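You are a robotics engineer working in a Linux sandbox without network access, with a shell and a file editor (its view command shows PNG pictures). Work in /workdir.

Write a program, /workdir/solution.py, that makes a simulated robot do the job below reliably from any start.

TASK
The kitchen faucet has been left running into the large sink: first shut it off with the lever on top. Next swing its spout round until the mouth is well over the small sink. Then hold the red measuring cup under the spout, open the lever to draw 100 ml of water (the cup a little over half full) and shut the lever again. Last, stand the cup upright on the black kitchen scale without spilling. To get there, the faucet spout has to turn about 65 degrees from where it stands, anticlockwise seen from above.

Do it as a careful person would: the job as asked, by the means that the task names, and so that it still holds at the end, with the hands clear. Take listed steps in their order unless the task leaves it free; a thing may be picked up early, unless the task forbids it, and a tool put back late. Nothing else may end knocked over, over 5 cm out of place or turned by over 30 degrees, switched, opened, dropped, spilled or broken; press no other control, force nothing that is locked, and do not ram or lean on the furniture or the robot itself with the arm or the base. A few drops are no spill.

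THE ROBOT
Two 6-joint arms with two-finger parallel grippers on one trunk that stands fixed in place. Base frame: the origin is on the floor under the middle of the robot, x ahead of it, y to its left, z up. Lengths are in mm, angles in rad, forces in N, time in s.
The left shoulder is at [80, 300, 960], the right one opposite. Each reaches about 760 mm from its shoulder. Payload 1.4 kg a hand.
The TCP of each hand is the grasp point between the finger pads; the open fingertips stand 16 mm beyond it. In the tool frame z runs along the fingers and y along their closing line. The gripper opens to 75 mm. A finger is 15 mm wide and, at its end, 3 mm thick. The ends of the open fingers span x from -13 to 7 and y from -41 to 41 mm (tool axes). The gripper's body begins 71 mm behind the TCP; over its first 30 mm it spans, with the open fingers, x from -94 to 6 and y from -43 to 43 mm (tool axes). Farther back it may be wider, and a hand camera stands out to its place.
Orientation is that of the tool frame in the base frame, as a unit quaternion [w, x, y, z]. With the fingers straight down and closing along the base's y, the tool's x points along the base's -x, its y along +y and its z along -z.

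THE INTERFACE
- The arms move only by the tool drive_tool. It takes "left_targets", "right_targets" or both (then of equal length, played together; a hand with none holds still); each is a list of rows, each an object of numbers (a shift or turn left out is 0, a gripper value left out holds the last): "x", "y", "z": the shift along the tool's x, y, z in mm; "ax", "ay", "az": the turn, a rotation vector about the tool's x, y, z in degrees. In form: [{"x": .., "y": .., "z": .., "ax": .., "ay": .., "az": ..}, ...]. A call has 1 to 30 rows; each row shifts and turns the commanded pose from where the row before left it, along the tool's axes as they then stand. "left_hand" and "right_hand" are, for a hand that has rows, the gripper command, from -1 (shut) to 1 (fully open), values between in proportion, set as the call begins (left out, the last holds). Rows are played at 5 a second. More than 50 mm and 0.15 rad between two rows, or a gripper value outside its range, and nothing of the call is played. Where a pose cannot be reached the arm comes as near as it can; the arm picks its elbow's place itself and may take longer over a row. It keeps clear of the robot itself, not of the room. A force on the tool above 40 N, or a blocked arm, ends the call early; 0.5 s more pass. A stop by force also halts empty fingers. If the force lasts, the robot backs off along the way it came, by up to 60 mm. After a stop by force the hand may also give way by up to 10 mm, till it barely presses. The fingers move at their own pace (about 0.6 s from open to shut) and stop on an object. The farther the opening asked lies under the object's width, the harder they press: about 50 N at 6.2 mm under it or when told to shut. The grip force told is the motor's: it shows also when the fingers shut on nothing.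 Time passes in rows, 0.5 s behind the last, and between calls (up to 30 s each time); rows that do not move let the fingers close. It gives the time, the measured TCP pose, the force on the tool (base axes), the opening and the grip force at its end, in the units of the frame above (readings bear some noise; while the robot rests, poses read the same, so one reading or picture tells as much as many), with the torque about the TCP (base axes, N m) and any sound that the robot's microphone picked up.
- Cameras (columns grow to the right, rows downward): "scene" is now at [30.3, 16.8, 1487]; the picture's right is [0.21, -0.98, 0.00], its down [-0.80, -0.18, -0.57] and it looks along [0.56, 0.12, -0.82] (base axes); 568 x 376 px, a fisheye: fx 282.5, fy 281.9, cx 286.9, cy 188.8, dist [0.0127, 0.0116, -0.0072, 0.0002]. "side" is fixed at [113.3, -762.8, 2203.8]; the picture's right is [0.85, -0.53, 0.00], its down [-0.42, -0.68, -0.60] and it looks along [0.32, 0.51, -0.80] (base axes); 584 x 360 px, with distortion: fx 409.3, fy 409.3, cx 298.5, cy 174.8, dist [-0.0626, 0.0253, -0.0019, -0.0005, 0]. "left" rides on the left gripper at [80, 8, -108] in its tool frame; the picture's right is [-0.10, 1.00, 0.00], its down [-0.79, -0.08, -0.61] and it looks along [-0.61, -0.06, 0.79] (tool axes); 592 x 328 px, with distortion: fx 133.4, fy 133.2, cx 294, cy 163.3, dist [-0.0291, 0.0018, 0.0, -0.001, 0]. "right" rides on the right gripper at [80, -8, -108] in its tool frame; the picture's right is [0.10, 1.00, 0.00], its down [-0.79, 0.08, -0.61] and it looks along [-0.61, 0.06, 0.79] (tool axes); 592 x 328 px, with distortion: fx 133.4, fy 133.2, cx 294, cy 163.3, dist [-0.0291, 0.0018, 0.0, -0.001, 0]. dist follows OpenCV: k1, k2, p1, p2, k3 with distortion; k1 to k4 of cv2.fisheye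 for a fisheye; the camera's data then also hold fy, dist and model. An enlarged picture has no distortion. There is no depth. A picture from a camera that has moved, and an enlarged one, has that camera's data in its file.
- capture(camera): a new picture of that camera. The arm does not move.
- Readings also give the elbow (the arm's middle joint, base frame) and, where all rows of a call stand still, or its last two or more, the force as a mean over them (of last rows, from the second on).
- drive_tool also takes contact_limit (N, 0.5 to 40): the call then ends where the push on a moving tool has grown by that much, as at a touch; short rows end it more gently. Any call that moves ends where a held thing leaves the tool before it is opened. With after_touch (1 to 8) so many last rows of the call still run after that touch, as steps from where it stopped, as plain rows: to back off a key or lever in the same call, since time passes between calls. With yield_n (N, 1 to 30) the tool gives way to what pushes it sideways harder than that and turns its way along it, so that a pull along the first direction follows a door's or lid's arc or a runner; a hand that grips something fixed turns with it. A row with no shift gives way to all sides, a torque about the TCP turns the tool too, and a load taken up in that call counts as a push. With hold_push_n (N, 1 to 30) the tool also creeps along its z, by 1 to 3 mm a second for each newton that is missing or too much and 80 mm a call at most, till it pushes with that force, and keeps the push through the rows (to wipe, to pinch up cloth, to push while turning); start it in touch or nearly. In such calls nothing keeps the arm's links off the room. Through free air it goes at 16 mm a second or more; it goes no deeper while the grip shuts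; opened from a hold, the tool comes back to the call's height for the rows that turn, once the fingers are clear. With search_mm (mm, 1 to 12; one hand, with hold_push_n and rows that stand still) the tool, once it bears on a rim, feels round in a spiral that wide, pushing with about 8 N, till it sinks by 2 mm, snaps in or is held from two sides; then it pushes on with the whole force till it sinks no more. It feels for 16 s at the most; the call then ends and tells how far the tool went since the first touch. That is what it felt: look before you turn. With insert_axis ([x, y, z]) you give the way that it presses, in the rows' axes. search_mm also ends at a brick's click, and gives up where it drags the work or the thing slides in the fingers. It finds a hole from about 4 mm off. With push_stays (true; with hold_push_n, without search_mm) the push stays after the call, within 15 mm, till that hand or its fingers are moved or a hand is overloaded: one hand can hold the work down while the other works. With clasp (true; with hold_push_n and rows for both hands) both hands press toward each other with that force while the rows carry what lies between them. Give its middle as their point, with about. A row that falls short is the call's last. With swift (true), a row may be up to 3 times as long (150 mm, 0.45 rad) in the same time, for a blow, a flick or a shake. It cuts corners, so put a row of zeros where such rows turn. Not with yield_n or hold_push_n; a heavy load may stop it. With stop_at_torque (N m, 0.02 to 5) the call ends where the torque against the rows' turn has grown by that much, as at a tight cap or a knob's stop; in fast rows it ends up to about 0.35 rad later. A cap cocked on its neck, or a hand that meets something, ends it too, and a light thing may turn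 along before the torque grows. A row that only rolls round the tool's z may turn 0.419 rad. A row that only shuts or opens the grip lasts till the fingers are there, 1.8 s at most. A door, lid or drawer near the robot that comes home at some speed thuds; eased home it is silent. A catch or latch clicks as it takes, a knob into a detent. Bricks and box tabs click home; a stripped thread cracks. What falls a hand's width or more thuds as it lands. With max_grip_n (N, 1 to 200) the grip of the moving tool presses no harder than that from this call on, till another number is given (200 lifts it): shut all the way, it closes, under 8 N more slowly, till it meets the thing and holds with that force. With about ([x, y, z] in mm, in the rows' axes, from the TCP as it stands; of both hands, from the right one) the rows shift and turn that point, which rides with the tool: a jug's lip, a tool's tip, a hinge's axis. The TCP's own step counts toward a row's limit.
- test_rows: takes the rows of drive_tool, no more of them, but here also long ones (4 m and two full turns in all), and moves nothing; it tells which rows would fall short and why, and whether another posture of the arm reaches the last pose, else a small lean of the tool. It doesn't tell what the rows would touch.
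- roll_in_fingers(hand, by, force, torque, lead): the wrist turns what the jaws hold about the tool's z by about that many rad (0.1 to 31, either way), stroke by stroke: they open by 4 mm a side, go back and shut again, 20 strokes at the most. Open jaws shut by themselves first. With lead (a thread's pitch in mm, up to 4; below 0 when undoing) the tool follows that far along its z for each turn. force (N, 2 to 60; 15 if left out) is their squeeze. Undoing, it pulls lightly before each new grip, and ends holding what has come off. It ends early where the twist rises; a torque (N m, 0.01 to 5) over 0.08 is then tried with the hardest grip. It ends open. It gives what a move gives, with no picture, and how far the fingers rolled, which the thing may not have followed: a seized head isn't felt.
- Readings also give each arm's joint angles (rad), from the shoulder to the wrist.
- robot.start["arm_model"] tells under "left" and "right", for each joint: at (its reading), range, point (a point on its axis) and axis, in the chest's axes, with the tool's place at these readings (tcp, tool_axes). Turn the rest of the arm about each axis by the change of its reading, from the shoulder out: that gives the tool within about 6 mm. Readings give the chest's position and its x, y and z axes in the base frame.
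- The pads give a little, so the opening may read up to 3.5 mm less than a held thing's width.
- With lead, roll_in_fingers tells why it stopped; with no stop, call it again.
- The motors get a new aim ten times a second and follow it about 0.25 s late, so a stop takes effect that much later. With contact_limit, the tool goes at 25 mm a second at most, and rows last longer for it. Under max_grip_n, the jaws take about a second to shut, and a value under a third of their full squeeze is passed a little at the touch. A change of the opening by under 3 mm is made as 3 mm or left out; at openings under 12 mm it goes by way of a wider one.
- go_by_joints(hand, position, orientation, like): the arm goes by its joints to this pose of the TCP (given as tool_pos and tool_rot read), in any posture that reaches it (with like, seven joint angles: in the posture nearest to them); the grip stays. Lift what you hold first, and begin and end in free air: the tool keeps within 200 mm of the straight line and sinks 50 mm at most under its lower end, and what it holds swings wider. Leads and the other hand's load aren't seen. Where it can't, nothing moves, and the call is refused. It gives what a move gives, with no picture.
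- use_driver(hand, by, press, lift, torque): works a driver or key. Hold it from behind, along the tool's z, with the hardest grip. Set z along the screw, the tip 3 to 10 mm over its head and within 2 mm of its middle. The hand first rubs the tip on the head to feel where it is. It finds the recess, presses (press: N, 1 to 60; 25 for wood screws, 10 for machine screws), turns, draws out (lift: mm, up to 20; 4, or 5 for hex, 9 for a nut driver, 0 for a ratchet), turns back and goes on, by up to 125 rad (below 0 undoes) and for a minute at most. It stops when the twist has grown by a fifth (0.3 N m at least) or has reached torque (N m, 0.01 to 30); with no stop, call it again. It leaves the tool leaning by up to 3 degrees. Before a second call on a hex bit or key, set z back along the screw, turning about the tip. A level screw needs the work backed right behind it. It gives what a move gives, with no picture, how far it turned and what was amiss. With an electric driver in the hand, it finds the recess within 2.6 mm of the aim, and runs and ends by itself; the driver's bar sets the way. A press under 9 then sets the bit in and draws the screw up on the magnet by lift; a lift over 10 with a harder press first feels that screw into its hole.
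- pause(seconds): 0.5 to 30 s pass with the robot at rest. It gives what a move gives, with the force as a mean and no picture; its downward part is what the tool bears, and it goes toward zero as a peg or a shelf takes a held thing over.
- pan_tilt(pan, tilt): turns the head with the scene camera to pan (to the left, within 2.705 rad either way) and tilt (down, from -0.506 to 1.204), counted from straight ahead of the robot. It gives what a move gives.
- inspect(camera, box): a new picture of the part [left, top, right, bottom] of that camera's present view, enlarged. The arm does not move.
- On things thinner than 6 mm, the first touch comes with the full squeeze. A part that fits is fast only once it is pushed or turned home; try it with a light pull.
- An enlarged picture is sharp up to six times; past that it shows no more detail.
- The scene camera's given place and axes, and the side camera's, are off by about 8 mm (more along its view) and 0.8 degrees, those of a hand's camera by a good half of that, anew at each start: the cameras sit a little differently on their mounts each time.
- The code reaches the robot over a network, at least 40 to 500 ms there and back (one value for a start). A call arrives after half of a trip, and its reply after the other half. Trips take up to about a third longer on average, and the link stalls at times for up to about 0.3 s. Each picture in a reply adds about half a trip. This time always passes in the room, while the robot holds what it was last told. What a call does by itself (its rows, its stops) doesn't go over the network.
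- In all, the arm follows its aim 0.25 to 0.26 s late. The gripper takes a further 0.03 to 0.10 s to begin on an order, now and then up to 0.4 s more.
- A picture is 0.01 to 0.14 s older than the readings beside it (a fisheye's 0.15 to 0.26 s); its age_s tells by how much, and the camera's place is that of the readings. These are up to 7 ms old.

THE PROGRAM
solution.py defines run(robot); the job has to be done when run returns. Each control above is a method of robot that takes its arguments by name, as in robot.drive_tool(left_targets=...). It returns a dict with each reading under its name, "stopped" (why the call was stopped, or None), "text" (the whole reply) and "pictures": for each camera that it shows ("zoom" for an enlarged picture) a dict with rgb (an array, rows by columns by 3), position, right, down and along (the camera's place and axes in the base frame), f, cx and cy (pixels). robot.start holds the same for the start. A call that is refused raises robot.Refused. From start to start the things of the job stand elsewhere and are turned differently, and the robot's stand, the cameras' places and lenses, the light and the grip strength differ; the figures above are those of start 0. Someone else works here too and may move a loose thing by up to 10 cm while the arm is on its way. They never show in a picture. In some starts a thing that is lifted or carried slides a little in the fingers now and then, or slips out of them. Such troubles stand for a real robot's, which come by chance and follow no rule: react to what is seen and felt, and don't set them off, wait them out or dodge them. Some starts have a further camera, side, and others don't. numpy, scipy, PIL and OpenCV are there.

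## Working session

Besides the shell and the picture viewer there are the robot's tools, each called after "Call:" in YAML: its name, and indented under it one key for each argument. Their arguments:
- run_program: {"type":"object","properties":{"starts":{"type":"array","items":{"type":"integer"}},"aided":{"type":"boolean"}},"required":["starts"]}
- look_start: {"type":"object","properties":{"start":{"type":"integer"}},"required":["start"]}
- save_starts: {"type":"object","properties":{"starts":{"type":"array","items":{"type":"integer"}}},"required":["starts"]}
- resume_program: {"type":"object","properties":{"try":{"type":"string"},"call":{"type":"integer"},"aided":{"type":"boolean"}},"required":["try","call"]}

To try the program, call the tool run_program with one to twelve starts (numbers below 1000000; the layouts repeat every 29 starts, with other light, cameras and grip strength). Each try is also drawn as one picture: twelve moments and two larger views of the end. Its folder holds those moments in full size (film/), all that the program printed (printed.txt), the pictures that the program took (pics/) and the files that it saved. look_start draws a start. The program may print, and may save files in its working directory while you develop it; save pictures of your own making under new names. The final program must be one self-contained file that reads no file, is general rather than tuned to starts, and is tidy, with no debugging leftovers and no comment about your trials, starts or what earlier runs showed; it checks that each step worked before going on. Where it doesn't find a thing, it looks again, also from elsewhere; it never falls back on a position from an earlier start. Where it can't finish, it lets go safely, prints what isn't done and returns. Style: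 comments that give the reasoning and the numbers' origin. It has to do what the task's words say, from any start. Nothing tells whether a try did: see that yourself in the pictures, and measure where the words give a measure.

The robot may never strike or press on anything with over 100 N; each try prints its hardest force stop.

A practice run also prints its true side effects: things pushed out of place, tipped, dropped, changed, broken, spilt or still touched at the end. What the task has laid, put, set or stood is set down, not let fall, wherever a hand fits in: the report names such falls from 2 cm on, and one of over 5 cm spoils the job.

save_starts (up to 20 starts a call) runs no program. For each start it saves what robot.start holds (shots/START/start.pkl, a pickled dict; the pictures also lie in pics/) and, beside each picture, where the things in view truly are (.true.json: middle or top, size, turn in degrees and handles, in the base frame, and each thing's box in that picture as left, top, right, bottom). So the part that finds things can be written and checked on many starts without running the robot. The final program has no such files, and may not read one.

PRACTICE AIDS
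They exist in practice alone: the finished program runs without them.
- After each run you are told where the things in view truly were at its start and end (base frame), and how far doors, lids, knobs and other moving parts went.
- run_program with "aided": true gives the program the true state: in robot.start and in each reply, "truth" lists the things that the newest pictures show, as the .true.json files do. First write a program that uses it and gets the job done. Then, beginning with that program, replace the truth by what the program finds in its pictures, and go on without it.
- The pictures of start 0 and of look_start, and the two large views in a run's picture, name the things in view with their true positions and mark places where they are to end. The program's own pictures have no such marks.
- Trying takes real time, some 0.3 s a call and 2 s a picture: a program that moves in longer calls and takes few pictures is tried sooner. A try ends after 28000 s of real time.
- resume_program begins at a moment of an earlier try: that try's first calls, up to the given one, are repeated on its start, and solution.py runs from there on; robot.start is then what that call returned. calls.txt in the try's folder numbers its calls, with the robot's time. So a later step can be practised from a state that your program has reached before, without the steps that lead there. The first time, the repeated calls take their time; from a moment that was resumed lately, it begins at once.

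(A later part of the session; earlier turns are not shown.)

View /workdir/v/a.png

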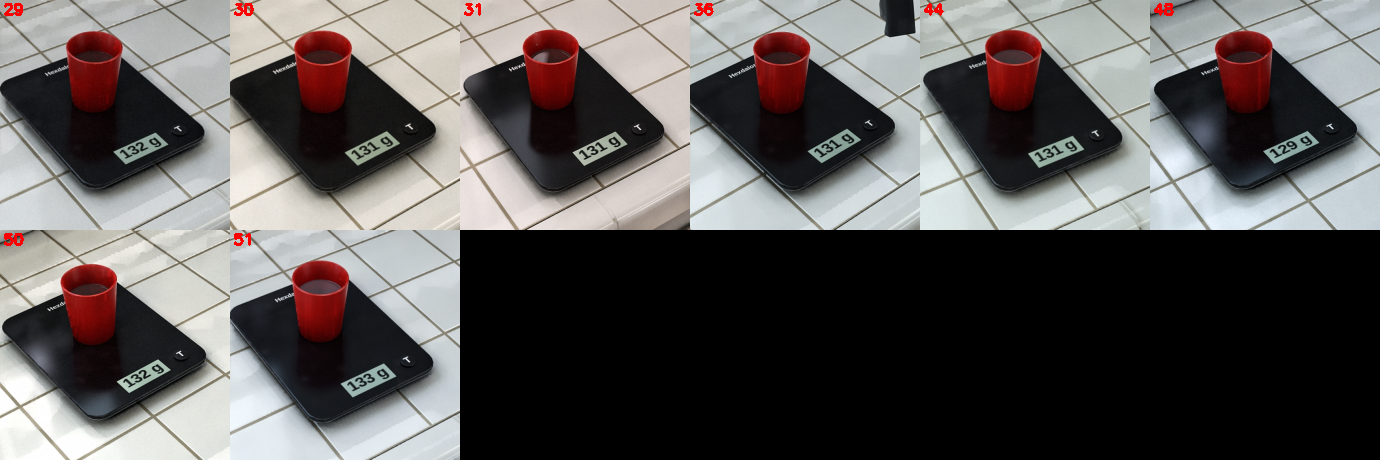

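```bash
cd /workdir && cat src/p1_geometry.py src/p2_tiles.py
```

```text
"""Shut the faucet off, swing its spout over the small sink, draw 100 ml into the red cup and
stand the cup on the scale.

The left hand works the lever and the spout, the right hand carries the cup. The arms' readings
are up to 15 mm and 6 degrees off, so every camera is located against the joints of the tiles and
all work is done in a kitchen frame: its origin lies on the counter under the spout's pivot, x
points to the wall, y to the left and z up. Lengths are in mm and angles in degrees.
"""
import cv2
import numpy as np
from scipy.optimize import least_squares
from scipy.spatial.transform import Rotation


class Trouble(Exception):
    """A step has failed and cannot be put right."""


# ---------------------------------------------------------------------------------- geometry

X, Y, Z = np.eye(3)


def turn(vector):
    """The rotation matrix of a rotation vector in degrees."""
    return Rotation.from_rotvec(vector, degrees=True).as_matrix()


def turn_of(matrix):
    """The rotation vector, in degrees, of a rotation matrix."""
    return Rotation.from_matrix(matrix).as_rotvec(degrees=True)


def heading(yaw):
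    """The level unit vector(s) at this angle from x."""
    a = np.radians(yaw)
    return np.stack([np.cos(a), np.sin(a), 0 * a], -1)


def bearing(vector):
    return np.degrees(np.arctan2(vector[1], vector[0]))


def capped(values, limit):
    """The values, all scaled down alike so that none passes the limit."""
    return values * limit / max(limit, np.abs(values).max())


def grid(*axes):
    """All combinations of the given values, one in each row."""
    return np.stack(np.meshgrid(*axes, indexing="ij"), -1).reshape(-1, len(axes)).astype(float)


class Pose:
    """A place p and an orientation R. Called with points, it maps them out of its own axes."""

    def __init__(self, p=(0, 0, 0), R=np.eye(3)):
        self.p, self.R = np.array(p, float), R

    def __call__(self, points):
        return np.asarray(points, float) @ self.R.T + self.p

    def __matmul__(self, other):
        return Pose(self(other.p), self.R @ other.R)

    def inverse(self):
        return Pose(-self.R.T @ self.p, self.R.T)

    def moved(self, shift, rotation=(0, 0, 0)):
        """Shifted, and turned about its own origin, both in the outer frame's axes."""
        return Pose(self.p + shift, turn(rotation) @ self.R)

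    def towards(self, other, share):
        return self.moved(share * (other.p - self.p), share * turn_of(other.R @ self.R.T))

    def distance(self, other):
        """How far away the other pose is, in mm and in degrees."""
        return np.linalg.norm(other.p - self.p), np.linalg.norm(turn_of(self.R.T @ other.R))


# ----------------------------------------------------------------------------------- pictures

def camera_pose(picture):
    """Where the robot takes a picture's camera to be, in the base frame."""
    axes = np.stack([picture[k] for k in ("right", "down", "along")], 1)
    return Pose(picture["position"], Rotation.from_matrix(axes).as_matrix())


class View:
    """A picture with its lens and with the camera's pose."""

    def __init__(self, picture, pose):
        self.rgb, self.pose = np.asarray(picture["rgb"]), pose
        self.size = np.array(self.rgb.shape[1::-1])
        self.f = np.array([picture["f"], picture.get("fy", picture["f"])])
        self.centre = np.array([picture["cx"], picture["cy"]])
        self.model, self.dist = picture.get("model"), picture.get("dist")
        self.grey = cv2.cvtColor(self.rgb, cv2.COLOR_RGB2GRAY).astype(np.float32)
        # Differences of the logarithm are contrasts, whatever the light; the 12 damps dark grain.
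        self.log = np.log(self.grey + 12)

    def project(self, points, pose=None):
        local = (pose or self.pose).inverse()(points)
        xy, depth = local[..., :2], local[..., 2:]
        if self.model == "fisheye":
            r = np.linalg.norm(xy, axis=-1, keepdims=True) + 1e-9
            angle = np.arctan2(r, depth)
            xy = xy / r * angle * np.polyval([*self.dist[::-1], 1], angle ** 2)
        else:
            xy = xy / np.maximum(depth, 1e-3)
            if self.model:
                k1, k2, p1, p2, k3 = self.dist
                r2 = (xy ** 2).sum(-1, keepdims=True)
                skew = np.array([p2, p1])
                xy = xy * (np.polyval([k3, k2, k1, 1], r2) + 2 * (xy @ skew)[..., None]) + r2 * skew
        return self.centre + self.f * xy

    def sees(self, points, margin=4):
        """Which points lie in the picture and within 70 degrees of its axis, where the lens
        models hold."""
        local, pixels = self.pose.inverse()(points), self.project(points)
        ahead = local[..., 2] > 0.35 * np.linalg.norm(local, axis=-1)
        return ahead & ((pixels > margin) & (pixels < self.size - 1 - margin)).all(-1)

    def scale(self, points):
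        """Pixels per mm at these points."""
        return self.f[0] / np.linalg.norm(points - self.pose.p, axis=-1)

    def values(self, image, points):
        """What an image of this view's size holds where the points show; 0 for unseen ones."""
        return sample(image, self.project(points)) * self.sees(points, 0)


def sample(image, pixels):
    """The image's values at pixel positions of any array shape, interpolated."""
    size = np.array(image.shape[::-1])
    flat = np.clip(pixels, 0, size - 1).reshape(-1, 2)
    # cv2.remap takes maps under 32767 on a side, so the list is folded into lines of 1024.
    folded = np.resize(flat, (len(flat) // 1024 + 1, 1024, 2)).astype(np.float32)
    values = cv2.remap(image.astype(np.float32), folded, None, cv2.INTER_LINEAR)
    return values.ravel()[:len(flat)].reshape(pixels.shape[:-1])


def disc(radius):
    return cv2.getStructuringElement(cv2.MORPH_ELLIPSE, (2 * int(radius) + 1,) * 2)


# ------------------------------------------------------------------- locating on the tiles

# The built-in kitchen, surveyed from pictures of it, in the kitchen frame.
COUNTER_HEIGHT = 910
TILE = 107.85
WALL_X = 124
SINK_END = -400    # from this y on to the right the counter is tiled
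SMALL_BASIN = np.array([-228, -202, 0])
DRAIN = np.array([-225, -195, -175])
FAUCET_AXIS = grid([0], [0], np.r_[20:160:10])


def tile_joints():
    """Points on the joints between the tiles, with the joints' directions and kinds: upright and
    level ones on the wall, and those that run towards and along it on the counter."""
    wall_y, counter_y = 27 + TILE * np.arange(-10, 6), -501 + TILE * np.arange(-4, 7)
    parts = [(grid([WALL_X], wall_y, np.r_[20:100:12, 125:205:12]), Z),
             (grid([WALL_X], np.add.outer(wall_y, np.r_[18:91:18]).ravel(), [108.5]), Y),
             (np.concatenate([grid(np.r_[-390:115:18], counter_y[counter_y < -450], [0]),
                              grid([85, 100, 112], counter_y[counter_y > -450], [0])]), X),
             (grid(22 - TILE * np.arange(4), np.r_[-900:SINK_END:18], [0]), Y)]
    kinds = np.repeat(np.arange(4), [len(points) for points, _ in parts])
    ways = np.array([way for _, way in parts])
    return np.concatenate([points for points, _ in parts]), ways[kinds], kinds


JOINTS, JOINT_WAYS, JOINT_KINDS = tile_joints()


class Crossings:
    """Short cuts through a view across the places where it should show the joints."""

    def __init__(self, view, reach):
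        # Seen at under 8 degrees, the counter's joints crowd too closely to be told apart.
        steep = view.pose.p[2] > 0.14 * np.linalg.norm(JOINTS - view.pose.p, axis=1)
        seen = view.sees(JOINTS) & (steep | (JOINTS[:, 2] > 0))
        self.view, self.points, self.kinds = view, JOINTS[seen], JOINT_KINDS[seen]
        self.pixels = view.project(self.points)
        along = view.project(self.points + JOINT_WAYS[seen]) - self.pixels
        along /= np.linalg.norm(along, axis=1, keepdims=True)
        self.across = along[:, ::-1] * [1, -1]
        self.reach = max(3, int(np.radians(reach) * view.f[0]))
        self.steps = np.arange(-self.reach, self.reach + 0.1, 0.5)
        # A joint is a line about 3 mm wide that is darker than the tiles on both its sides.
        width = np.maximum(1.6, 3 * view.f[0] / view.pose.inverse()(self.points)[:, 2])[:, None]

        def cut(offset):
            line = self.pixels[:, None] + (self.steps + offset)[..., None] * self.across[:, None]
            return np.mean([sample(view.log, line + k * along[:, None]) for k in range(-2, 3)], 0)

        middle = (cut(-0.3 * width) + 2 * cut(0 * width) + cut(0.3 * width)) / 4
        sides = np.array([cut(-width), cut(width)])
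        self.line, self.valley = sides.min(0) - middle, sides.mean(0) - middle

    def misses(self, pose):
        """How far across each joint it would show from the pixels, were the camera at pose."""
        return ((self.view.project(self.points, pose) - self.pixels) * self.across).sum(1)

    def best_change(self, steps, slack):
        """The change of the camera's pose that puts most joints within slack degrees of lines. It
        is made of up to ten of each step; a step is a shift and a turn, six numbers."""
        slopes = np.array([self.misses(self.view.pose.moved(s[:3], s[3:])) for s in steps])
        blur = 2 * int(2 * np.radians(slack) * self.view.f[0]) + 1
        # The cap keeps a few strong edges from outvoting the many faint joints.
        lines = cv2.dilate(np.clip(self.line, 0, 0.12), np.ones((1, blur), np.uint8))
        counts = grid(*[np.r_[-10:11]] * len(steps))
        places = np.rint(2 * (counts @ slopes + self.reach)).astype(int).clip(0, len(self.steps) - 1)
        scores = lines[np.arange(len(lines)), places].sum(1) - 1e-4 * np.abs(counts).sum(1)
        return counts[scores.argmax()] @ steps

    def snap(self):
        """Move each cut's pixel onto the line that it crosses; found tells which cross one."""
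        rows, at = np.arange(len(self.line)), self.line.argmax(1).clip(2, len(self.steps) - 3)
        at += np.argmax([self.valley[rows, at + k] for k in (-1, 0, 1)], 0) - 1
        a, b, c = (self.valley[rows, at + k] for k in (-1, 0, 1))
        offset = self.steps[at] + 0.5 * np.clip((a - c) / (2 * (a - 2 * b + c) - 1e-9), -1, 1)
        self.found = (self.line.max(1) > 0.035) & (np.abs(offset) < self.reach - 1)
        self.pixels = self.pixels + offset[:, None] * self.across
        return self


def cuts_at(views, start, change, reach):
    for view in views:
        view.pose = start.moved(change[:3], change[3:])
    return [Crossings(view, reach) for view in views]


def fit_joints(views, start, change, doubt):
    """Improve a change of the views' pose till it fits the joints. Gives it with a score, which is
    0 for a fit that cannot be trusted."""
    for reach in (2.6, 1.7, 0.9, 0.6):
        cuts = [cut.snap() for cut in cuts_at(views, start, change, reach)]
        soft = max(0.5, cuts[0].reach / 5)

        def misses(c):
            pose = start.moved(c[:3], c[3:])
            off = np.concatenate([cut.misses(pose) * cut.found for cut in cuts]) / soft
            # Far-off lines are false ones and count little; the last terms pull to the old pose.
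            return np.r_[soft * np.sign(off) * np.sqrt(np.log1p(off ** 2)), c / doubt]

        fit = least_squares(misses, change, x_scale=doubt, ftol=1e-4)
        change = fit.x
        if reach == 1.7:
            # Upright joints fit at any height, so the level ones get a search of their own.
            lift = np.diag(doubt)[2:3] / 4
            change = change + cuts_at(views[:1], start, change, 10)[0].best_change(lift, 0.4)
    kinds, found = (np.concatenate([getattr(cut, k) for cut in cuts]) for k in ("kinds", "found"))
    hit = found & (np.abs(fit.fun[:-6]) < 0.52)    # within 0.7 pixels
    hits, seen = np.bincount(kinds, hit, 4), np.bincount(kinds, minlength=4)
    # Right fits hit 85 to 98 in 100 of the lines found, and a third or more of the wall's joints.
    trusted = (hit.sum() >= 50 and hit.sum() > 0.75 * found.sum() and (hits > 0.2 * seen - 3)[:2].all()
               and (np.abs(change) < 3.5 * doubt).all())
    fit_joints.last = hit.sum(), hit.sum() / max(found.sum(), 1), change, hits, seen
    return change, trusted * (hits / np.sqrt(seen + 10)).sum() / np.sqrt(seen + 1).sum(), fit_joints.last


def locate(views, mm, degrees):
    """Correct the pose of views taken from one place, usually off by so many mm and degrees, so
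    that the joints fit. Tells whether they do; if not, the pose is left as it was."""
    start, doubt = views[0].pose, np.repeat([mm, degrees], 3).astype(float)
    if views[0].sees(JOINTS).sum() < 40:
        return False
    # At a grazing angle the joints crowd and can mislead the search, so no turn is tried too.
    turned = Crossings(views[0], 4 * degrees).best_change(np.diag(doubt)[3:] / 4, 0.15 * degrees)
    change, score, locate.last = max((fit_joints(views, start, first, doubt) for first in (turned, np.zeros(6))),
                        key=lambda fit: fit[1])
    for view in views:
        view.pose = start.moved(change[:3], change[3:]) if score else start
    return bool(score)


def find_kitchen(picture):
    """The kitchen frame's pose in the base frame, from a scene picture, or None."""
    camera = camera_pose(picture)
    view = View(picture, camera)

    def spots(image, fine, coarse):
        return cv2.GaussianBlur(image, (0, 0), fine) - cv2.GaussianBlur(image, (0, 0), coarse)

    lines = spots(np.clip(cv2.morphologyEx(view.log, cv2.MORPH_BLACKHAT, disc(2)), 0, 0.12), 1.5, 5)
    # The tiles repeat; the glinting faucet and the dark drain tell one from the next.
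    glints = cv2.morphologyEx(view.log, cv2.MORPH_GRADIENT, disc(3))
    pits = -spots(view.log, 5, 14)
    places = grid(np.r_[600:1001:10], np.r_[-300:601:10], [COUNTER_HEIGHT])
    for yaw in (0, -4, 4, -8, 8, -12, 12):
        facing = Pose(R=turn(yaw * Z))
        scores = view.values(lines, facing(JOINTS) + places[:, None]).mean(1)
        for _ in range(12):
            guess = facing.moved(places[scores.argmax()])
            scores[np.linalg.norm(places - guess.p, axis=1) < 50] = -1
            fit = View(picture, guess.inverse() @ camera)
            # Rightly placed, these contrasts are 0.6 and 0.45 or more; a tile off, one is near 0.
            if (locate([fit], 12, 1) and np.percentile(fit.values(glints, FAUCET_AXIS), 30) > 0.35
                    and fit.values(pits, DRAIN) > 0.25):
                found = camera @ fit.pose.inverse()
                return Pose([*found.p[:2], COUNTER_HEIGHT], turn(bearing(found.R[:, 0]) * Z))
    return None
```

```bash
cd /workdir && cat src/p3_finders.py
```

```text
# ------------------------------------------------------------------------- finding things

RING = heading(np.r_[0:360:10])
COUNTER = np.r_[-455:WALL_X:4], np.r_[-1150:100:4]    # x and y of a plan of the counter

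# The cup is a cone's stump (outline measured in pictures); its own frame starts at its foot.
CUP_HEIGHT, CUP_FOOT, CUP_RIM = 78.5, 25, 32.5
CUP = np.concatenate([RING * CUP_FOOT, RING * CUP_RIM + CUP_HEIGHT * Z])
# How far the cup may be off a guess, in mm along and in degrees about x, y and z:
STANDING, UPRIGHT = (200, 200, 0, 0, 0, 0), (50, 50, 2, 0, 0, 0)
PINCHED = (15, 15, 15, 0, 15, 0)    # in tool axes: between the pads it can only turn about y


def patches(mask, weights):
    """The pixels of the mask's six weightiest patches, the weightiest first; specks are left out."""
    count, labels = cv2.connectedComponents(
        cv2.morphologyEx(mask.astype(np.uint8), cv2.MORPH_OPEN, disc(1)))
    order = 1 + np.argsort(-np.bincount(labels.ravel(), weights.ravel(), count)[1:])[:6]
    return [patch for k in order if (patch := labels == k).sum() > 30]


def red_blobs(view, dim=0.36):
    """The pixels of each patch of the cup's red, the reddest first. Parts under a share dim of a
    patch's brightness are left out: the cup's mirror image in the scale has up to 0.3."""
    r, g, b = np.moveaxis(view.rgb.astype(np.float32), -1, 0)
    # The floor's wood is reddish too, but has much more green than blue.
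    red = (r > 1.7 * np.maximum(g, b) + 8) & (g - b < 0.17 * (r - b))
    return [np.argwhere(part)[:, ::-1] for patch in patches(red, r ** 2)
            for part in patches(patch & (r > dim * np.percentile(r[patch], 90)), r ** 2)[:1]]


def fit_cup(view, pixels, guess, doubt):
    """The cup's pose whose outline fits the pixels, and the usual misfit in mm. Outlines are
    compared by how far they reach in each direction."""
    ways = heading(np.r_[0:360:5])[:, :2].T
    extent = (cv2.convexHull(pixels.astype(np.int32))[:, 0] @ ways).max(0) + 0.5

    def posed(c):
        c = c * doubt
        return guess.moved(c[:3], c[3:])

    def misses(c):
        cup = posed(c)
        over = ((view.project(cup(CUP)) @ ways).max(0) - extent) / view.scale(cup.p)
        # Where less is seen than expected, a finger may be in the way: that counts little.
        return np.r_[np.where(over > 0, np.sqrt(np.log1p(over ** 2)), over), c]

    fit = least_squares(misses, np.zeros(6), loss="soft_l1")
    return posed(fit.x), np.mean(np.abs(fit.fun[:-6]))


def find_cup(view, floor=0):
    """The pose of the cup if it shows standing at this height, else None."""
    places = grid(COUNTER[0][::3], COUNTER[1][::3], [floor + CUP_HEIGHT / 2])
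    places = places[view.sees(places)]
    for pixels in red_blobs(view) if len(places) else []:
        # The first guess is the place that shows nearest to the patch and at about its size.
        radius = np.sqrt(len(pixels) / np.pi)
        off = np.linalg.norm(view.project(places) - pixels.mean(0), axis=1)
        middle = places[np.argmin(off + np.abs(view.scale(places) * 40 - radius))]
        cup, misfit = fit_cup(view, pixels, Pose([*middle[:2], floor]), STANDING)
        find_cup.last = misfit
        if misfit < 1.5 and np.linalg.norm(cup.p[:2] - middle[:2]) < 60:
            return cup
    return None


def track_cup(view, expected, doubt, **options):
    """The cup's pose in a view from close by, or None. Other red things are told from it by their
    outline and by where they show."""
    for pixels in red_blobs(view, **options):
        cup, misfit = fit_cup(view, pixels, expected, doubt)
        track_cup.last = misfit
        if misfit < 1.5 and expected.distance(cup)[0] < 150:    # the cup fits within 0.3 to 1 mm
            return cup
    return None


def darkness(view):
    """An image that is 1 on black things and 0 on the white counter, sink and wall."""
    white = np.percentile(view.grey, 80)
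    return np.clip((0.62 - view.grey / white) / 0.2, 0, 1)


def coloured(view):
    """A mask of the things with a strong colour."""
    mask = np.ptp(view.rgb, axis=-1) > 0.45 * view.rgb.max(-1) + 5
    return cv2.morphologyEx(mask.astype(np.uint8), cv2.MORPH_OPEN, disc(3)) > 0


# The scale is a black slab. In its own frame x runs from the display to the pan's far end.
SCALE_SIZE = np.array([220, 170, 18])
PAN = np.array([18, 0, 18])


def find_scale(view, last=None):
    """The pose of the scale if it shows, else None. Given where it was seen last, it is looked for
    only near there, and its far half is enough."""
    dark = (darkness(view) - 0.5) * ~coloured(view)    # what a cup hides counts neither way
    # A spot lies under the scale if it is dark both at the counter's and at the pan's height.
    spots = grid(*COUNTER, [0])
    plan = np.min([view.values(dark, spots + z * Z) for z in (2, 16)], 0)
    plan = plan.reshape(len(COUNTER[0]), -1).astype(np.float32)
    around = np.r_[-172:173:4]
    best, yaws, allowed = (0.55, None), np.r_[0:360:5], True    # a perfect match scores 1
    if last:
        best, yaws = (0.3, None), bearing(last.R[:, 0]) + np.r_[-30:31:5]
        allowed = np.linalg.norm(spots - last.p, axis=1) < 130
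    for yaw in yaws:
        x, y, _ = (grid(around, around, [0]) @ turn(yaw * Z)).T
        outside = np.maximum(np.abs(x) - SCALE_SIZE[0] / 2, np.abs(y) - SCALE_SIZE[1] / 2)
        inner, outer = (outside > -30) & (outside <= 0), (outside > 0) & (outside < 20)
        display = (np.abs(x + 82) < 12) & (np.abs(y) < 28)
        pattern = inner / inner.sum() - outer / outer.sum() - 0.1 * display / display.sum()
        scores = allowed * cv2.filter2D(plan, -1, pattern.reshape(len(around), -1),
                                        borderType=cv2.BORDER_CONSTANT).ravel()
        if scores.max() > best[0]:
            best = scores.max(), Pose(spots[scores.argmax()], turn(yaw * Z))
    find_scale.last = best[0]
    return best[1]


def find_clutter(view):
    """Points of the counter on which coloured things other than red ones stand."""
    others = coloured(view) & (view.rgb[..., 0] < 1.3 * view.rgb[..., 1])
    plan = grid(COUNTER[0][::2], COUNTER[1][::2], [0])
    return plan[view.values(others, plan + 3 * Z) * view.values(others, plan + 25 * Z) > 0.5]


# The spout's angle is 0 when it points away from the wall and grows towards the small sink.
def spout_point(angle, radius, height):
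    return -radius * heading(angle) + height * Z


NOZZLE_RADIUS, NOZZLE_HEIGHT = 230, 108


def find_spout(view):
    """The spout's angle, told by its black nozzle and the black button above it, or None."""
    dark, angles = darkness(view), np.r_[-45:80:0.5]
    nozzle = spout_point(0, NOZZLE_RADIUS, NOZZLE_HEIGHT) + RING * 10
    beside = spout_point(0, NOZZLE_RADIUS, NOZZLE_HEIGHT - 12) + RING[9:28] * 24
    button = grid(np.r_[-220:-189:6], [-4, 0, 4], [171])
    parts = [np.array([view.values(dark, part @ turn(a * Z).T).mean() for a in angles])
             for part in (nozzle, beside, button)]
    scores = parts[0] - parts[1] + 0.5 * parts[2]
    find_spout.last = (scores.max(), [round(float(p[scores.argmax()]),2) for p in parts], scores[np.abs(angles-angles[scores.argmax()])>8].max())
    return angles[scores.argmax()] if scores.max() > 0.6 else None


FINGERTIPS = np.array([[4, -39.25, 16], [4, 39.25, 16]])    # their points, open, in tool axes


def find_fingertips(view):
    """The pixels of the two open fingers' points against a light ground, or None. The view's pose
    is in tool axes; the fingers enter the picture from below."""
    black = cv2.morphologyEx((darkness(view) > 0.9).astype(np.uint8), cv2.MORPH_OPEN, disc(1))
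    labels = cv2.connectedComponents(black)[1]
    tips = []
    for tip in FINGERTIPS:
        pixel, scale = view.project(tip), view.scale(tip)
        blob = np.argwhere(black)[:, ::-1]
        near = blob[np.linalg.norm(blob - pixel - [0, 15 * scale], axis=1) < 15 * scale]
        if len(near) == 0:
            return None
        blob = np.argwhere(labels == np.bincount(labels[near[:, 1], near[:, 0]]).argmax())[:, ::-1]
        blob = blob[np.abs(blob[:, 0] - pixel[0]) < 20 * scale]
        tips.append(blob[blob[:, 1] <= blob[:, 1].min() + 1].mean(0) - [0, 1])
    return np.array(tips)


# The lever is a rod that turns about y; at 0 it is shut. Its tip and its slope when shut:
LEVER_PIVOT, LEVER_TIP, LEVER_SLOPE = np.array([10, 0, 140]), np.array([-94.2, 0, 55.5]), 17.5


def lever_point(angle, from_tip):
    """The point on the rod's axis that lies so far from its tip."""
    return LEVER_PIVOT + turn(angle * Y) @ (LEVER_TIP + from_tip * turn(LEVER_SLOPE * Y) @ X)


def find_lever(view):
    """The lever's angle in a view from the side, or None. Its chrome mirrors the wall, so it is
    told by the edges and streaks that run along it and by the rim of its end face."""
    smooth = cv2.GaussianBlur(view.log, (0, 0), 1)

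    def contrast(points, across):
        step = view.values(smooth, points + 0.7 * across) - view.values(smooth, points - 0.7 * across)
        return np.minimum(np.abs(step), 0.12).mean() / 0.12

    angles, from_tip, scores = np.r_[-6:36:0.25], np.r_[6:56:2.0][:, None], []
    for angle in angles:
        tip, rod = lever_point(angle, 0), turn((angle + LEVER_SLOPE) * Y)
        across = np.cross(rod[:, 0], tip - view.pose.p)
        across /= np.linalg.norm(across)
        axis, radius = tip + from_tip * rod[:, 0], 7 + 0.04 * from_tip
        inside, edges, outside = (
            contrast(axis + np.array(shares)[:, None, None] * radius * across, across)
            for shares in (np.r_[-0.8:0.81:0.1], (-0.95, 0.95), (-1.7, -1.5, -1.3, 1.3, 1.5, 1.7)))
        spokes = RING[:, [2, 0, 1]] @ rod.T
        scores.append(inside + edges - 2 * outside + contrast(tip + 6.8 * spokes, spokes))
    find_lever.last = angles, np.array(scores)
    return angles[np.argmax(scores)] if max(scores) > 1 else None


CUP_WALL, CUP_BOTTOM = 1.5, 5.5    # these make the volume agree with the weight of the water


def inner_radius(height):
    return CUP_FOOT - CUP_WALL + (CUP_RIM - CUP_FOOT) * height / CUP_HEIGHT


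def find_level(view, cup):
    """The water's height on the cup's axis: 0 if no water shows, None if the hand hides the mouth.
    The waterline is where the pure red of the far inner wall turns grey."""
    r, g, b = np.moveaxis(cv2.GaussianBlur(view.rgb.astype(np.float32), (0, 0), 1), -1, 0)
    opening = np.concatenate([RING * radius for radius in (12, 20, 26)]) + CUP_HEIGHT * Z
    find_level.open = view.values(r > 1.1 * np.maximum(g, b) + 2, cup(opening)).mean()
    if find_level.open < 0.45:    # even the water has a reddish cast; the hand has none
        return None
    greyness = np.minimum((g + b + 4) / (2 * r + 20), 0.6)
    eye = cup.inverse()(view.pose.p)
    spokes = heading(bearing(-eye) + np.r_[-45:46:3])
    up = cup.R[2]    # in the cup's axes
    levels = np.r_[CUP_BOTTOM + 4:CUP_HEIGHT - 5:0.25][:, None]
    heights = levels - inner_radius(levels) * (spokes @ up) / up[2]

    def on_wall(rise):
        return inner_radius(heights + rise)[..., None] * spokes + (heights + rise)[..., None] * Z

    # Only what is seen through the mouth counts; the near wall hides the rest.
    low = on_wall(-4)
    mouth = low + (eye - low) * (CUP_HEIGHT - low[..., 2:]) / (eye[2] - low[..., 2:])
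    seen = np.linalg.norm(mouth[..., :2], axis=-1) < inner_radius(CUP_HEIGHT) - 1.5
    steps = seen * np.mean([view.values(greyness, cup(on_wall(-d))) - view.values(greyness, cup(on_wall(d)))
                            for d in (0.7, 1.5, 2.5, 3.5)], 0)
    # Each line down the wall names a level. The finger's edge and drops scatter theirs; water doesn't.
    votes = levels[steps.argmax(0), 0][steps.max(0) > 0.2]
    agree = np.abs(votes - votes[:, None]) < 3
    find_level.last = levels[:, 0], np.array([agree.sum(1).max(initial=0)])
    if agree.sum(1).max(initial=0) < 9:
        return 0
    return np.median(votes[agree[agree.sum(1).argmax()]])


def volume(level):
    """The ml in the cup at a level."""
    low, high = inner_radius(CUP_BOTTOM), inner_radius(level)
    return np.pi * max(level - CUP_BOTTOM, 0) * (low ** 2 + low * high + high ** 2) / 3000
```

```bash
cd /workdir && cat src/p4_arms.py
```

```text
# ---------------------------------------------------------------------------- arms and head

LEVEL = np.array([[0, 0, 1.0], [0, 1, 0], [-1, 0, 0]])    # fingers along x, the camera below them


def hand(position, yaw, pitch):
    """A hand pose whose fingers close level and point along yaw, pitch degrees downward."""
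    return Pose(position, turn(yaw * Z) @ turn(pitch * Y) @ LEVEL)


# The arm as robot.start["arm_model"] gives it. The six angles used here are the shoulder's swing,
# the upper arm's rise, the elbow's bend from straight, and the wrist's pitch, yaw and roll.
UPPER_ARM, FOREARM, WRIST = 264, 252.2, 73.8
WRIST_TO_TCP = np.array([43.4, 0, 166.6])
LIMITS = np.array([[-120, -26, 6, -72, -86, -115], [120, 175, 159, 100, 86, 115]])
# Friction holds each joint back by about this much from its command (readings in free moves).
# The figures are kept low, because too much lead makes a joint hunt.
FRICTION = np.array([0.2, 0.42, 0.4, 0.3, 0.15, 0.25])


BACK_AND_UP = (60, 25), (110, 120)    # the usual way out: along the fingers first, then upward


class Bump(Trouble):
    """A move was stopped by a force."""


class Link:
    """The robot with its newest readings, and the kitchen frame's pose in its base frame."""

    def __init__(self, robot):
        self.robot, self.state, self.kitchen = robot, dict(robot.start), Pose()

    def call(self, control, **arguments):
        reply = getattr(self.robot, control)(**arguments)
        self.state.update(reply)
        return reply

    def capture(self, camera):
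        return self.call("capture", camera=camera)["pictures"][camera]

    def enlarge(self, camera, view, pixel, half):
        """A view of the part of the camera's present view round a pixel, kept inside it."""
        half = np.minimum(np.ceil(half), view.size // 2 - 1)
        middle = np.clip(np.rint(pixel), half, view.size - half)
        box = [int(k) for k in (*(middle - half), *(middle + half))]
        picture = self.call("inspect", camera=camera, box=box)["pictures"]["zoom"]
        return View(picture, view.pose)


class Head:
    def __init__(self, link):
        self.link, self.aim = link, None
        self.error = Pose()    # the camera's true pose in the axes of its reported one

    def face(self, pan, tilt):
        if self.aim is None or np.abs(self.aim - [pan, tilt]).max() > 0.25:
            self.aim = np.array([pan, np.clip(tilt, 0.3, 1.1)])
            self.link.call("pan_tilt", pan=float(self.aim[0]), tilt=float(self.aim[1]))
            self.link.call("pause", seconds=0.5)    # its pictures are up to 0.26 s old

    def look(self, point, radius):
        """A located, enlarged view of what lies within radius of a point."""
        way = self.link.kitchen(point) - [20, 0, 1490]    # from about where the camera sits
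        self.face(np.arctan2(way[1], way[0]), np.arctan2(-way[2], np.hypot(*way[:2])))
        picture = self.link.capture("scene")
        reported = self.link.kitchen.inverse() @ camera_pose(picture)
        wide = View(picture, reported @ self.error)
        close = self.link.enlarge("scene", wide, wide.project(point),
                                  np.full(2, radius * wide.scale(point)))
        if locate([wide, close], 8, 1):
            self.error = reported.inverse() @ wide.pose
        return close


class Arm:
    """One arm. Goals are true poses of the hand in the kitchen frame: the arm learns from its
    camera how far its readings are off, and leads each joint by its friction."""

    def __init__(self, link, side):
        self.link, self.side = link, side
        self.base = np.array([60, 300 if side == "left" else -300, 960])
        self.command = self.reading()
        self.mount = self.command.inverse() @ camera_pose(link.state["pictures"][side])
        self.shift, self.twist = np.zeros(3), np.eye(3)    # from the readings to the truth
        self.ways = np.zeros(6)     # which way each joint went last, from -1 to 1
        self.droop = np.zeros(6)    # the further lead that the load has been found to need
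        self.blind = 0              # how many looks in a row have found no tiles
        self.way_out = ()           # while the hand is among things: steps back and up, in mm

    def reading(self):
        w, x, y, z = self.link.state[self.side + "_tool_rot"]
        return Pose(self.link.state[self.side + "_tool_pos"],
                    Rotation.from_quat([x, y, z, w]).as_matrix())

    def opening(self):
        return self.link.state[self.side + "_grip_width"]

    def force(self):
        return np.array(self.link.state[self.side + "_force"])

    def pose(self):
        """Where the hand truly is."""
        read = self.reading()
        return self.link.kitchen.inverse() @ Pose(read.p + self.shift, read.R @ self.twist)

    def as_read(self, pose):
        """What the readings say when the hand truly is at this pose."""
        true = self.link.kitchen @ pose
        return Pose(true.p - self.shift, true.R @ self.twist.T)

    def joints(self, pose):
        """The angles for a pose in the base frame; out of reach, the elbow's comes out as 0."""
        wrist = pose(-WRIST_TO_TCP) - self.base
        swing = bearing(wrist)
        pitch, yaw, roll = Rotation.from_matrix(turn(-swing * Z) @ pose.R @ LEVEL.T).as_euler(
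            "YZX", degrees=True)
        out, up = [np.hypot(*wrist[:2]) - 20, wrist[2]] - WRIST * heading(-pitch)[:2]
        bend = np.degrees(np.arccos(np.clip(
            (out ** 2 + up ** 2 - UPPER_ARM ** 2 - FOREARM ** 2) / (2 * UPPER_ARM * FOREARM), -1, 1)))
        rise = bearing([out, up]) + bearing(UPPER_ARM * X + FOREARM * heading(bend))
        return np.array([swing, rise, bend, pitch + rise - bend, yaw, roll])

    def forward(self, angles):
        swing, rise, bend, nod, yaw, roll = angles
        pitch = nod - rise + bend
        out, up, _ = (20 * X + UPPER_ARM * heading(rise) + FOREARM * heading(rise - bend)
                      + WRIST * heading(-pitch))
        R = turn(swing * Z) @ turn(pitch * Y) @ turn(yaw * Z) @ turn(roll * X) @ LEVEL
        return Pose(self.base + out * heading(swing) + up * Z + R @ WRIST_TO_TCP, R)

    def room(self, *poses):
        """How many degrees the tightest joint has to spare at these poses."""
        angles = np.array([self.joints(self.as_read(pose)) for pose in poses])
        return np.minimum(angles - LIMITS[0], LIMITS[1] - angles).min()

    def straight(self, point):
        """The yaw at which the arm points straight at a point, and reaches farthest."""
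        return bearing(point - self.link.kitchen.inverse()(self.base))

    def waiting_pose(self, yaw=0, aside=0):
        """High up and to the side, where the arm hides little from the head."""
        side = np.sign(self.base[1])
        return self.link.kitchen.inverse() @ hand([330, side * 470 + aside, 1180], side * 25 + yaw, 25)

    def play(self, commands, grip=None, **options):
        """Send commanded poses in the base frame, five a second."""
        poses = [self.command]
        for command in commands:
            mm, degrees = poses[-1].distance(command)
            count = int(max(mm / 49, degrees / 8.4)) + 1    # a row's limits: 50 mm, 0.15 rad
            poses += [poses[-1].towards(command, (k + 1) / count) for k in range(count)]
        if grip is not None:
            options[self.side + "_hand"] = grip
        for first in range(0, len(poses) - 1, 30):
            part = poses[first:first + 31]
            steps = [a.inverse() @ b for a, b in zip(part, part[1:])]
            rows = [dict(zip(("x", "y", "z", "ax", "ay", "az"), map(float, (*s.p, *turn_of(s.R)))))
                    for s in steps]
            reply = self.link.call("drive_tool", **{self.side + "_targets": rows}, **options)
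            self.command = part[-1]
            if reply["stopped"] or any("out of reach" in key for key in reply):
                self.command = self.reading()
                if reply["stopped"]:
                    raise Bump(f"the {self.side} arm was stopped: {reply['stopped']}")
                return

    def led(self, angles):
        """The command that brings the joints to these angles."""
        return self.forward(np.clip(angles + self.droop + self.ways * FRICTION, *LIMITS))

    def follow(self, path, grip=None, touching=False):
        """Go along joint angles. Unless the hand touches something, what is missing at the end is
        the soft joints' sag, and is added to later commands."""
        commands, before = [], self.joints(self.reading())
        for angles in path:
            step = angles - before
            self.ways += np.minimum(np.abs(step) / 0.25, 1) * (np.sign(step) - self.ways)
            commands.append(self.led(angles))
            before = angles
        self.play(commands + commands[-1:], grip)    # a still row lets the soft arm come to rest
        if not touching:
            missing = np.clip(before, *LIMITS) - self.joints(self.reading())
            self.droop = capped(self.droop + 0.7 * capped(missing, 1.5), 4)

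    def move(self, *goals, pace=40, by_joints=False, **options):
        """Go through the goals, straight or with by_joints straight in the joint angles, easing in
        and out, at up to pace mm a row. A joint's degree counts 5 mm: near full stretch the elbow
        would otherwise race, and its friction would read as a force on the tool."""
        poses = [self.reading()] + [self.as_read(goal) for goal in goals]
        way = [self.joints(poses[0])]
        for a, b in zip(poses, poses[1:]):
            way += [(1 - share) * self.joints(a) + share * self.joints(b) if by_joints
                    else self.joints(a.towards(b, share)) for share in np.r_[1:11] / 10]
        steps = np.linalg.norm(np.diff([self.forward(angles).p for angles in way], axis=0), axis=1)
        steps = np.maximum(steps, 5 * np.abs(np.diff(way, axis=0)).max(1)) + 1e-6
        speeds = np.ones(int(steps.sum() / pace) + 2)
        speeds[[0, -1]] = 0.4
        marks, stops = np.r_[0, np.cumsum(steps)], np.cumsum(speeds) / speeds.sum() * steps.sum()
        self.follow(np.transpose([np.interp(stops, marks, joint) for joint in np.transpose(way)]),
                    **options)

    def settle(self, goal, within=1.5):
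        """Nudge the hand till its readings put it at the goal."""
        for _ in range(3):
            if self.pose().distance(goal)[0] < within:
                return
            self.follow([self.joints(self.as_read(goal))])

    def retreat(self):
        """Draw the hand back from among things."""
        if self.way_out:
            now = self.pose()
            ahead = heading(bearing(now.R[:, 2]))
            self.move(*[now.moved(up * Z - back * ahead) for back, up in self.way_out], pace=25)
            self.way_out = ()

    def grip(self, value, **options):
        self.play([self.command] * 4, value, **options)

    def view(self, point, half):
        """The hand camera's view, enlarged round a point; point and pose are in tool axes."""
        wide = View(self.link.capture(self.side), self.mount)
        return self.link.enlarge(self.side, wide, wide.project(point), half)

    def sight(self, point=None, radius=0):
        """Learn where the hand truly is. Gives the whole view and one enlarged, round a point or
        else of the upper middle, where the tiles are."""
        # The first look has the readings' whole error to find; from one posture to the next it then
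        # changes by some 5 mm and 2 degrees. A failed look is repeated, allowing for more.
        for doubt in ((5, 2) if self.shift.any() else (12, 2.8), (12, 2.8)):
            wide = View(self.link.capture(self.side), self.pose() @ self.mount)
            pixel, half = wide.size * [0.5, 0.25], wide.size / 4
            if point is not None:
                pixel, half = wide.project(point), radius * wide.scale(point) * np.array([1.8, 1])
            views = [wide, self.link.enlarge(self.side, wide, pixel, half)]
            if locate(views, *doubt):
                self.blind = 0
                break
        else:
            self.blind += 1
        if self.blind > 2:    # the readings' error changes slowly, so a look or two can be missed
            raise Trouble(f"the {self.side} camera finds no tiles to tell where the hand is")
        read, true = self.reading(), self.link.kitchen @ wide.pose @ self.mount.inverse()
        self.shift, self.twist = true.p - read.p, read.R.T @ true.R
        return views

    def place(self, goal, within=2.5, pace=25):
        """Move to a goal and correct by sight till the hand is there. Gives the last views."""
        self.move(goal, pace=pace)
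        for _ in range(3):
            self.settle(goal, 0.6 * within)
            views = self.sight()
            if not self.blind and self.pose().distance(goal)[0] < within:
                break
        return views

    def calibrate(self):
        """Correct the camera's place on the hand, which is given some 5 mm off, by where the open
        fingertips show. Tells whether they were found."""
        close = self.view(FINGERTIPS.mean(0), [72, 40])
        tips = find_fingertips(close)
        if tips is None:
            return False

        def misses(shift):
            off = (close.project(FINGERTIPS, self.mount.moved(shift)) - tips).ravel()
            return np.r_[off / close.scale(FINGERTIPS[0]) / 0.3, shift / 4]

        fit = least_squares(misses, np.zeros(3))
        self.calib = fit.x, fit.cost
        if fit.cost > 15:
            return False
        self.mount = self.mount.moved(fit.x)
        return True
```

```bash
cd /workdir && sed -n 1,260p src/p5_job.py
```

```text
# ---------------------------------------------------------------------------------- the faucet

class Faucet:
    """The left hand's work: the lever and the spout."""

    # The hand waits above the faucet. It goes down to the lever in the lever's own plane, because
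    # its camera hangs as low as the spout.
    LOOKOUT, ABOVE = hand([-220, 115, 285], -30, 8), hand([-170, 0, 290], 0, 0)
    HALF_OPEN = 0.3    # 49 mm between the fingers
    SHUT = 1.5         # the lever counts as shut below this; water starts at about 3 degrees

    def __init__(self, arm, head):
        self.arm, self.head = arm, head
        self.grip = None    # while the lever is held: its angle and the hand's pose at the pinch
        # The soft arm lets the held lever trail its aim by some 2 degrees each way.
        self.aim = self.shut_aim = 0.0    # the last aim, and the one that shuts the lever
        self.open_aim = 8.3               # gives about 20 ml a second
        self.spout = None

    def see_lever(self):
        for aside in (0, -25, -45):
            self.arm.move(self.LOOKOUT.moved(aside * Y), by_joints=True)
            self.arm.sight()
            angle = find_lever(self.arm.sight(lever_point(10, 25), 55)[1])
            if angle is not None and not self.arm.blind:
                return angle
        raise Trouble("the lever isn't found")

    def pinch(self, angle):
        """Take the rod by its sides, 10 mm from the tip. Tells whether it is held."""
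        # The fingers point a little upward, which keeps the wrist low and in reach.
        goals = [hand(lever_point(angle, 10), 0, pitch) for pitch in (-12, -16, -20)]
        goal = next((goal for goal in goals if self.arm.room(goal) > 15), goals[-1])
        self.arm.move(self.ABOVE, by_joints=True, grip=self.HALF_OPEN)
        self.arm.sight()
        self.arm.way_out = BACK_AND_UP
        self.arm.place(goal.moved(-45 * X), within=6)
        self.arm.place(goal, within=2.5)
        self.arm.grip(-1)
        if not 10 < self.arm.opening() < 22:    # the rod is 15 mm thick there
            self.arm.grip(self.HALF_OPEN)
            self.arm.retreat()
            return False
        self.grip, self.aim, self.shut_aim = (angle, self.arm.pose()), angle, 2.0
        return True

    def angle(self):
        """The held lever's angle, from how far the hand has gone round its pivot."""
        then, now = ((pose.p - LEVER_PIVOT)[[2, 0]] for pose in (self.grip[1], self.arm.pose()))
        return self.grip[0] + bearing(now) - bearing(then)

    def drive(self, aims):
        """Take the held lever through these angles, a row each. Tells whether no force stopped it."""
        angle, pose = self.grip
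        places = [LEVER_PIVOT + turn((aim - angle) * Y) @ (pose.p - LEVER_PIVOT) for aim in aims]
        try:
            self.arm.follow([self.arm.joints(self.arm.as_read(Pose(p, pose.R))) for p in places],
                            touching=True)
        except Bump:
            self.aim = self.angle()
            return False
        self.aim = aims[-1]
        return True

    def shut(self):
        """Shut the held lever, feeling for its stop in small steps. Turning it reads 8 to 15 N along
        x; there the stretched arm is stiff, and each degree past the stop adds up to 10 N."""
        if self.aim > self.shut_aim:
            self.drive(np.linspace(self.aim, self.shut_aim, int((self.aim - self.shut_aim) / 2) + 2)[1:])
        for _ in range(14):
            near = self.angle() < 3
            if self.aim < -9 or self.arm.force()[0] > (18 if near else 30):
                break
            if not self.drive([self.aim - 0.8]) and near:
                break
        self.shut_aim = self.aim

    def let_go(self):
        """Shut the lever if it is held, and take the hand away."""
        if self.grip:
            if self.aim > self.shut_aim or self.angle() > self.SHUT:
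                self.shut()
            self.arm.ways[:] = 0    # with no lead left, the hand doesn't jump as it opens
            self.arm.play([self.arm.led(self.arm.joints(self.arm.reading()))])
            self.arm.grip(self.HALF_OPEN)
            self.grip = None
        self.arm.retreat()

    def shut_off(self):
        """Shut the lever till it is seen to be shut with the hand away."""
        for _ in range(4):
            self.let_go()
            angle = self.see_lever()
            if angle < self.SHUT:
                return
            self.pinch(angle)
        raise Trouble("the lever doesn't stay shut")

    def take_hold(self):
        """Pinch the shut lever and learn the aim that presses it on its stop."""
        for _ in range(3):
            if self.grip:
                return
            if self.pinch(0):
                return self.shut()
            self.shut_off()
        raise Trouble("the lever can't be gripped")

    def draw(self, rows):
        """Open the lever for so many rows and shut it, in one call: the network can't stretch it."""
        shares = np.r_[0.2, 0.4, 0.6, 0.8, np.ones(rows), 0.62, 0.3, 0.1, 0]
        if not self.drive(self.shut_aim + shares * (self.open_aim - self.shut_aim)) or self.angle() > self.SHUT:
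            self.shut()
        self.arm.link.call("pause", seconds=2)    # for the last drips

    def see_spout(self):
        for radius in (330, 450):
            self.spout = find_spout(self.head.look(np.array([-150, -50, 130]), radius))
            if self.spout is not None:
                return self.spout
            self.let_go()
            self.arm.move(self.arm.waiting_pose(), by_joints=True)
        raise Trouble("the spout isn't found")

    def swing_spout(self):
        """Bring the spout to point at the small basin's middle."""
        target = bearing(-SMALL_BASIN) + 1.5
        for _ in range(4):
            if self.see_spout() > target - 4:
                return
            self.let_go()
            self.push_spout(self.spout, target)
        raise Trouble("the spout doesn't stay over the small sink")

    def push_spout(self, start, target):
        """Push the spout's tube round with the side of the shut fingers."""
        arm = self.arm

        def beside(angle):
            point = spout_point(angle, 195, 150)
            return hand(point, min(-10, arm.straight(point) + 8), 25)

        def above(angle):
            return hand(spout_point(angle, 200, 235), -10, 8)

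        # The tube's radius and the fingertips keep the TCP 12 degrees behind the spout.
        first, last = start - 21, target - 12
        arm.move(self.LOOKOUT, above(first), by_joints=True, grip=-1)
        arm.sight()
        arm.way_out = BACK_AND_UP
        arm.place(beside(first), within=6)
        aim = max(last - 5, first)
        arm.move(*[beside(a) for a in np.linspace(first, aim, 8)[1:]], pace=18, touching=True)
        for _ in range(5):
            arm.sight()
            short = last - bearing(-arm.pose().p)
            if short < 1:
                break
            aim += min(short, 8)
            arm.move(beside(aim), pace=10, touching=True)
        reached = bearing(-arm.pose().p)
        arm.move(beside(reached - 10), above(reached - 14), pace=30)
        arm.way_out = ()
        arm.move(self.LOOKOUT, by_joints=True)


# ------------------------------------------------------------------------------------- the cup

class Lost(Trouble):
    """The cup is no longer well in the hand."""


class Cup:
    """The right hand's work with the cup."""

    # The cup is taken from the side, 56 mm above its foot. With the fingers pointing 26 degrees
    # down, the camera under the hand stays 17 mm above the counter.
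    GRIP_HEIGHT, GRIP_PITCH = 56, 26
    CARRY_HEIGHT = 95    # of the cup's foot: above the other things on the counter

    def __init__(self, arm, head):
        self.arm, self.head = arm, head
        self.held = None        # while the cup is held: its pose in tool axes
        self.taken = None       # that pose as it was picked up
        self.home = None        # where that was, and the hand's yaw then
        self.bias = Pose()      # from the outline's fit in the hand camera to that pose
        self.unloaded = None    # the arm's droop without the cup
        self.water = 0          # in ml; None till it has been measured anew
        self.scale, self.clutter = None, np.zeros((0, 3))

    def search(self):
        """From the head, find the scale, other things on the counter and, unless it is held, the
        standing cup, whose pose is given. The arm moves aside in case it hides them."""
        for yaw, aside in ((0, 0), (-35, -130), (40, 260)):
            self.arm.move(self.arm.waiting_pose(yaw, aside))
            view = self.head.look(np.array([-200, -650, 0]), 480)
            scale = find_scale(view) or self.scale and find_scale(view, self.scale)
            if not scale:
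                continue
            self.scale, self.clutter = scale, find_clutter(view)
            cup = find_cup(view, SCALE_SIZE[2])
            if not cup or (np.abs(scale.inverse()(cup.p)) > SCALE_SIZE / 2 - 10)[:2].any():
                cup = find_cup(view)
            if cup or self.held:
                return cup
        raise Trouble("the red cup isn't found standing" if scale else "the scale isn't found")

    def approach(self, foot, yaw):
        """The hand's poses on the way to a cup at foot: above and before it, before it, round it."""
        return [hand(foot + (self.GRIP_HEIGHT + up) * Z - back * heading(yaw), yaw, self.GRIP_PITCH)
                for back, up in ((115, 80), (70, 8), (0, 0))]

    def choose_yaw(self, foot):
        """From which way the hand goes to a cup at foot: in reach, clear of other things, and
        otherwise straight from the shoulder."""
        straight = self.arm.straight(foot)
        slab = np.zeros((0, 3))
        if self.scale and foot[2] < SCALE_SIZE[2] / 2:
            slab = self.scale(grid(np.r_[-1:1.1:0.1], np.r_[-1:1.1:0.1], [0]) * SCALE_SIZE / 2)

        def cost(yaw):
            def overlap(points, ahead, behind, half_width):
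                x, y, _ = ((points - foot) @ turn(yaw * Z)).T
                gap = np.maximum(np.maximum(x - ahead, -behind - x), np.abs(y) - half_width)
                return np.max(20 - gap, initial=0)

            # The hand is 110 mm wide; only its camera, 130 mm behind the TCP, is as low as the scale.
            touch = overlap(self.clutter, 16, 260, 55) + overlap(slab, -115, 220, 22)
            return abs(yaw - straight) + 4 * touch + 30 * max(0, 6 - self.arm.room(*self.approach(foot, yaw)))

        return min(straight + np.r_[-60:61:5], key=cost)

    def reach_for(self, cup):
        """Bring the open fingers round the cup, looking at it on the way. Gives its pose and the
        hand's yaw, or None where the cup has been moved or is lost from sight."""
        yaw = self.choose_yaw(cup.p)
        self.arm.move(self.approach(cup.p, yaw)[0], by_joints=True, grip=1)
        self.arm.way_out = BACK_AND_UP
        for stage, leeway in ((1, 30), (2, 15), (2, 8), (2, 5), (2, 5)):
            seen = track_cup(self.arm.sight()[0], cup, UPRIGHT)
            if not seen or cup.distance(seen)[0] > leeway:
                break
            cup, goal = seen, self.approach(seen.p, yaw)[stage]
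            if stage == 2 and self.arm.pose().distance(goal)[0] < 3.5:
                return cup, yaw
            self.arm.move(goal, pace=20)
            self.arm.settle(goal, 2)
        self.arm.retreat()
        return None

    def pick_up(self):
        for _ in range(5):
            found = self.reach_for(self.search())
            if not found:
                continue
            cup, yaw = found
            self.unloaded = self.arm.droop.copy()
            self.arm.grip(-1, max_grip_n=20)    # thin plastic; 20 N carry it full
            if 54 < self.arm.opening() < 69:    # it is 61 to 64 mm wide there
                break
```

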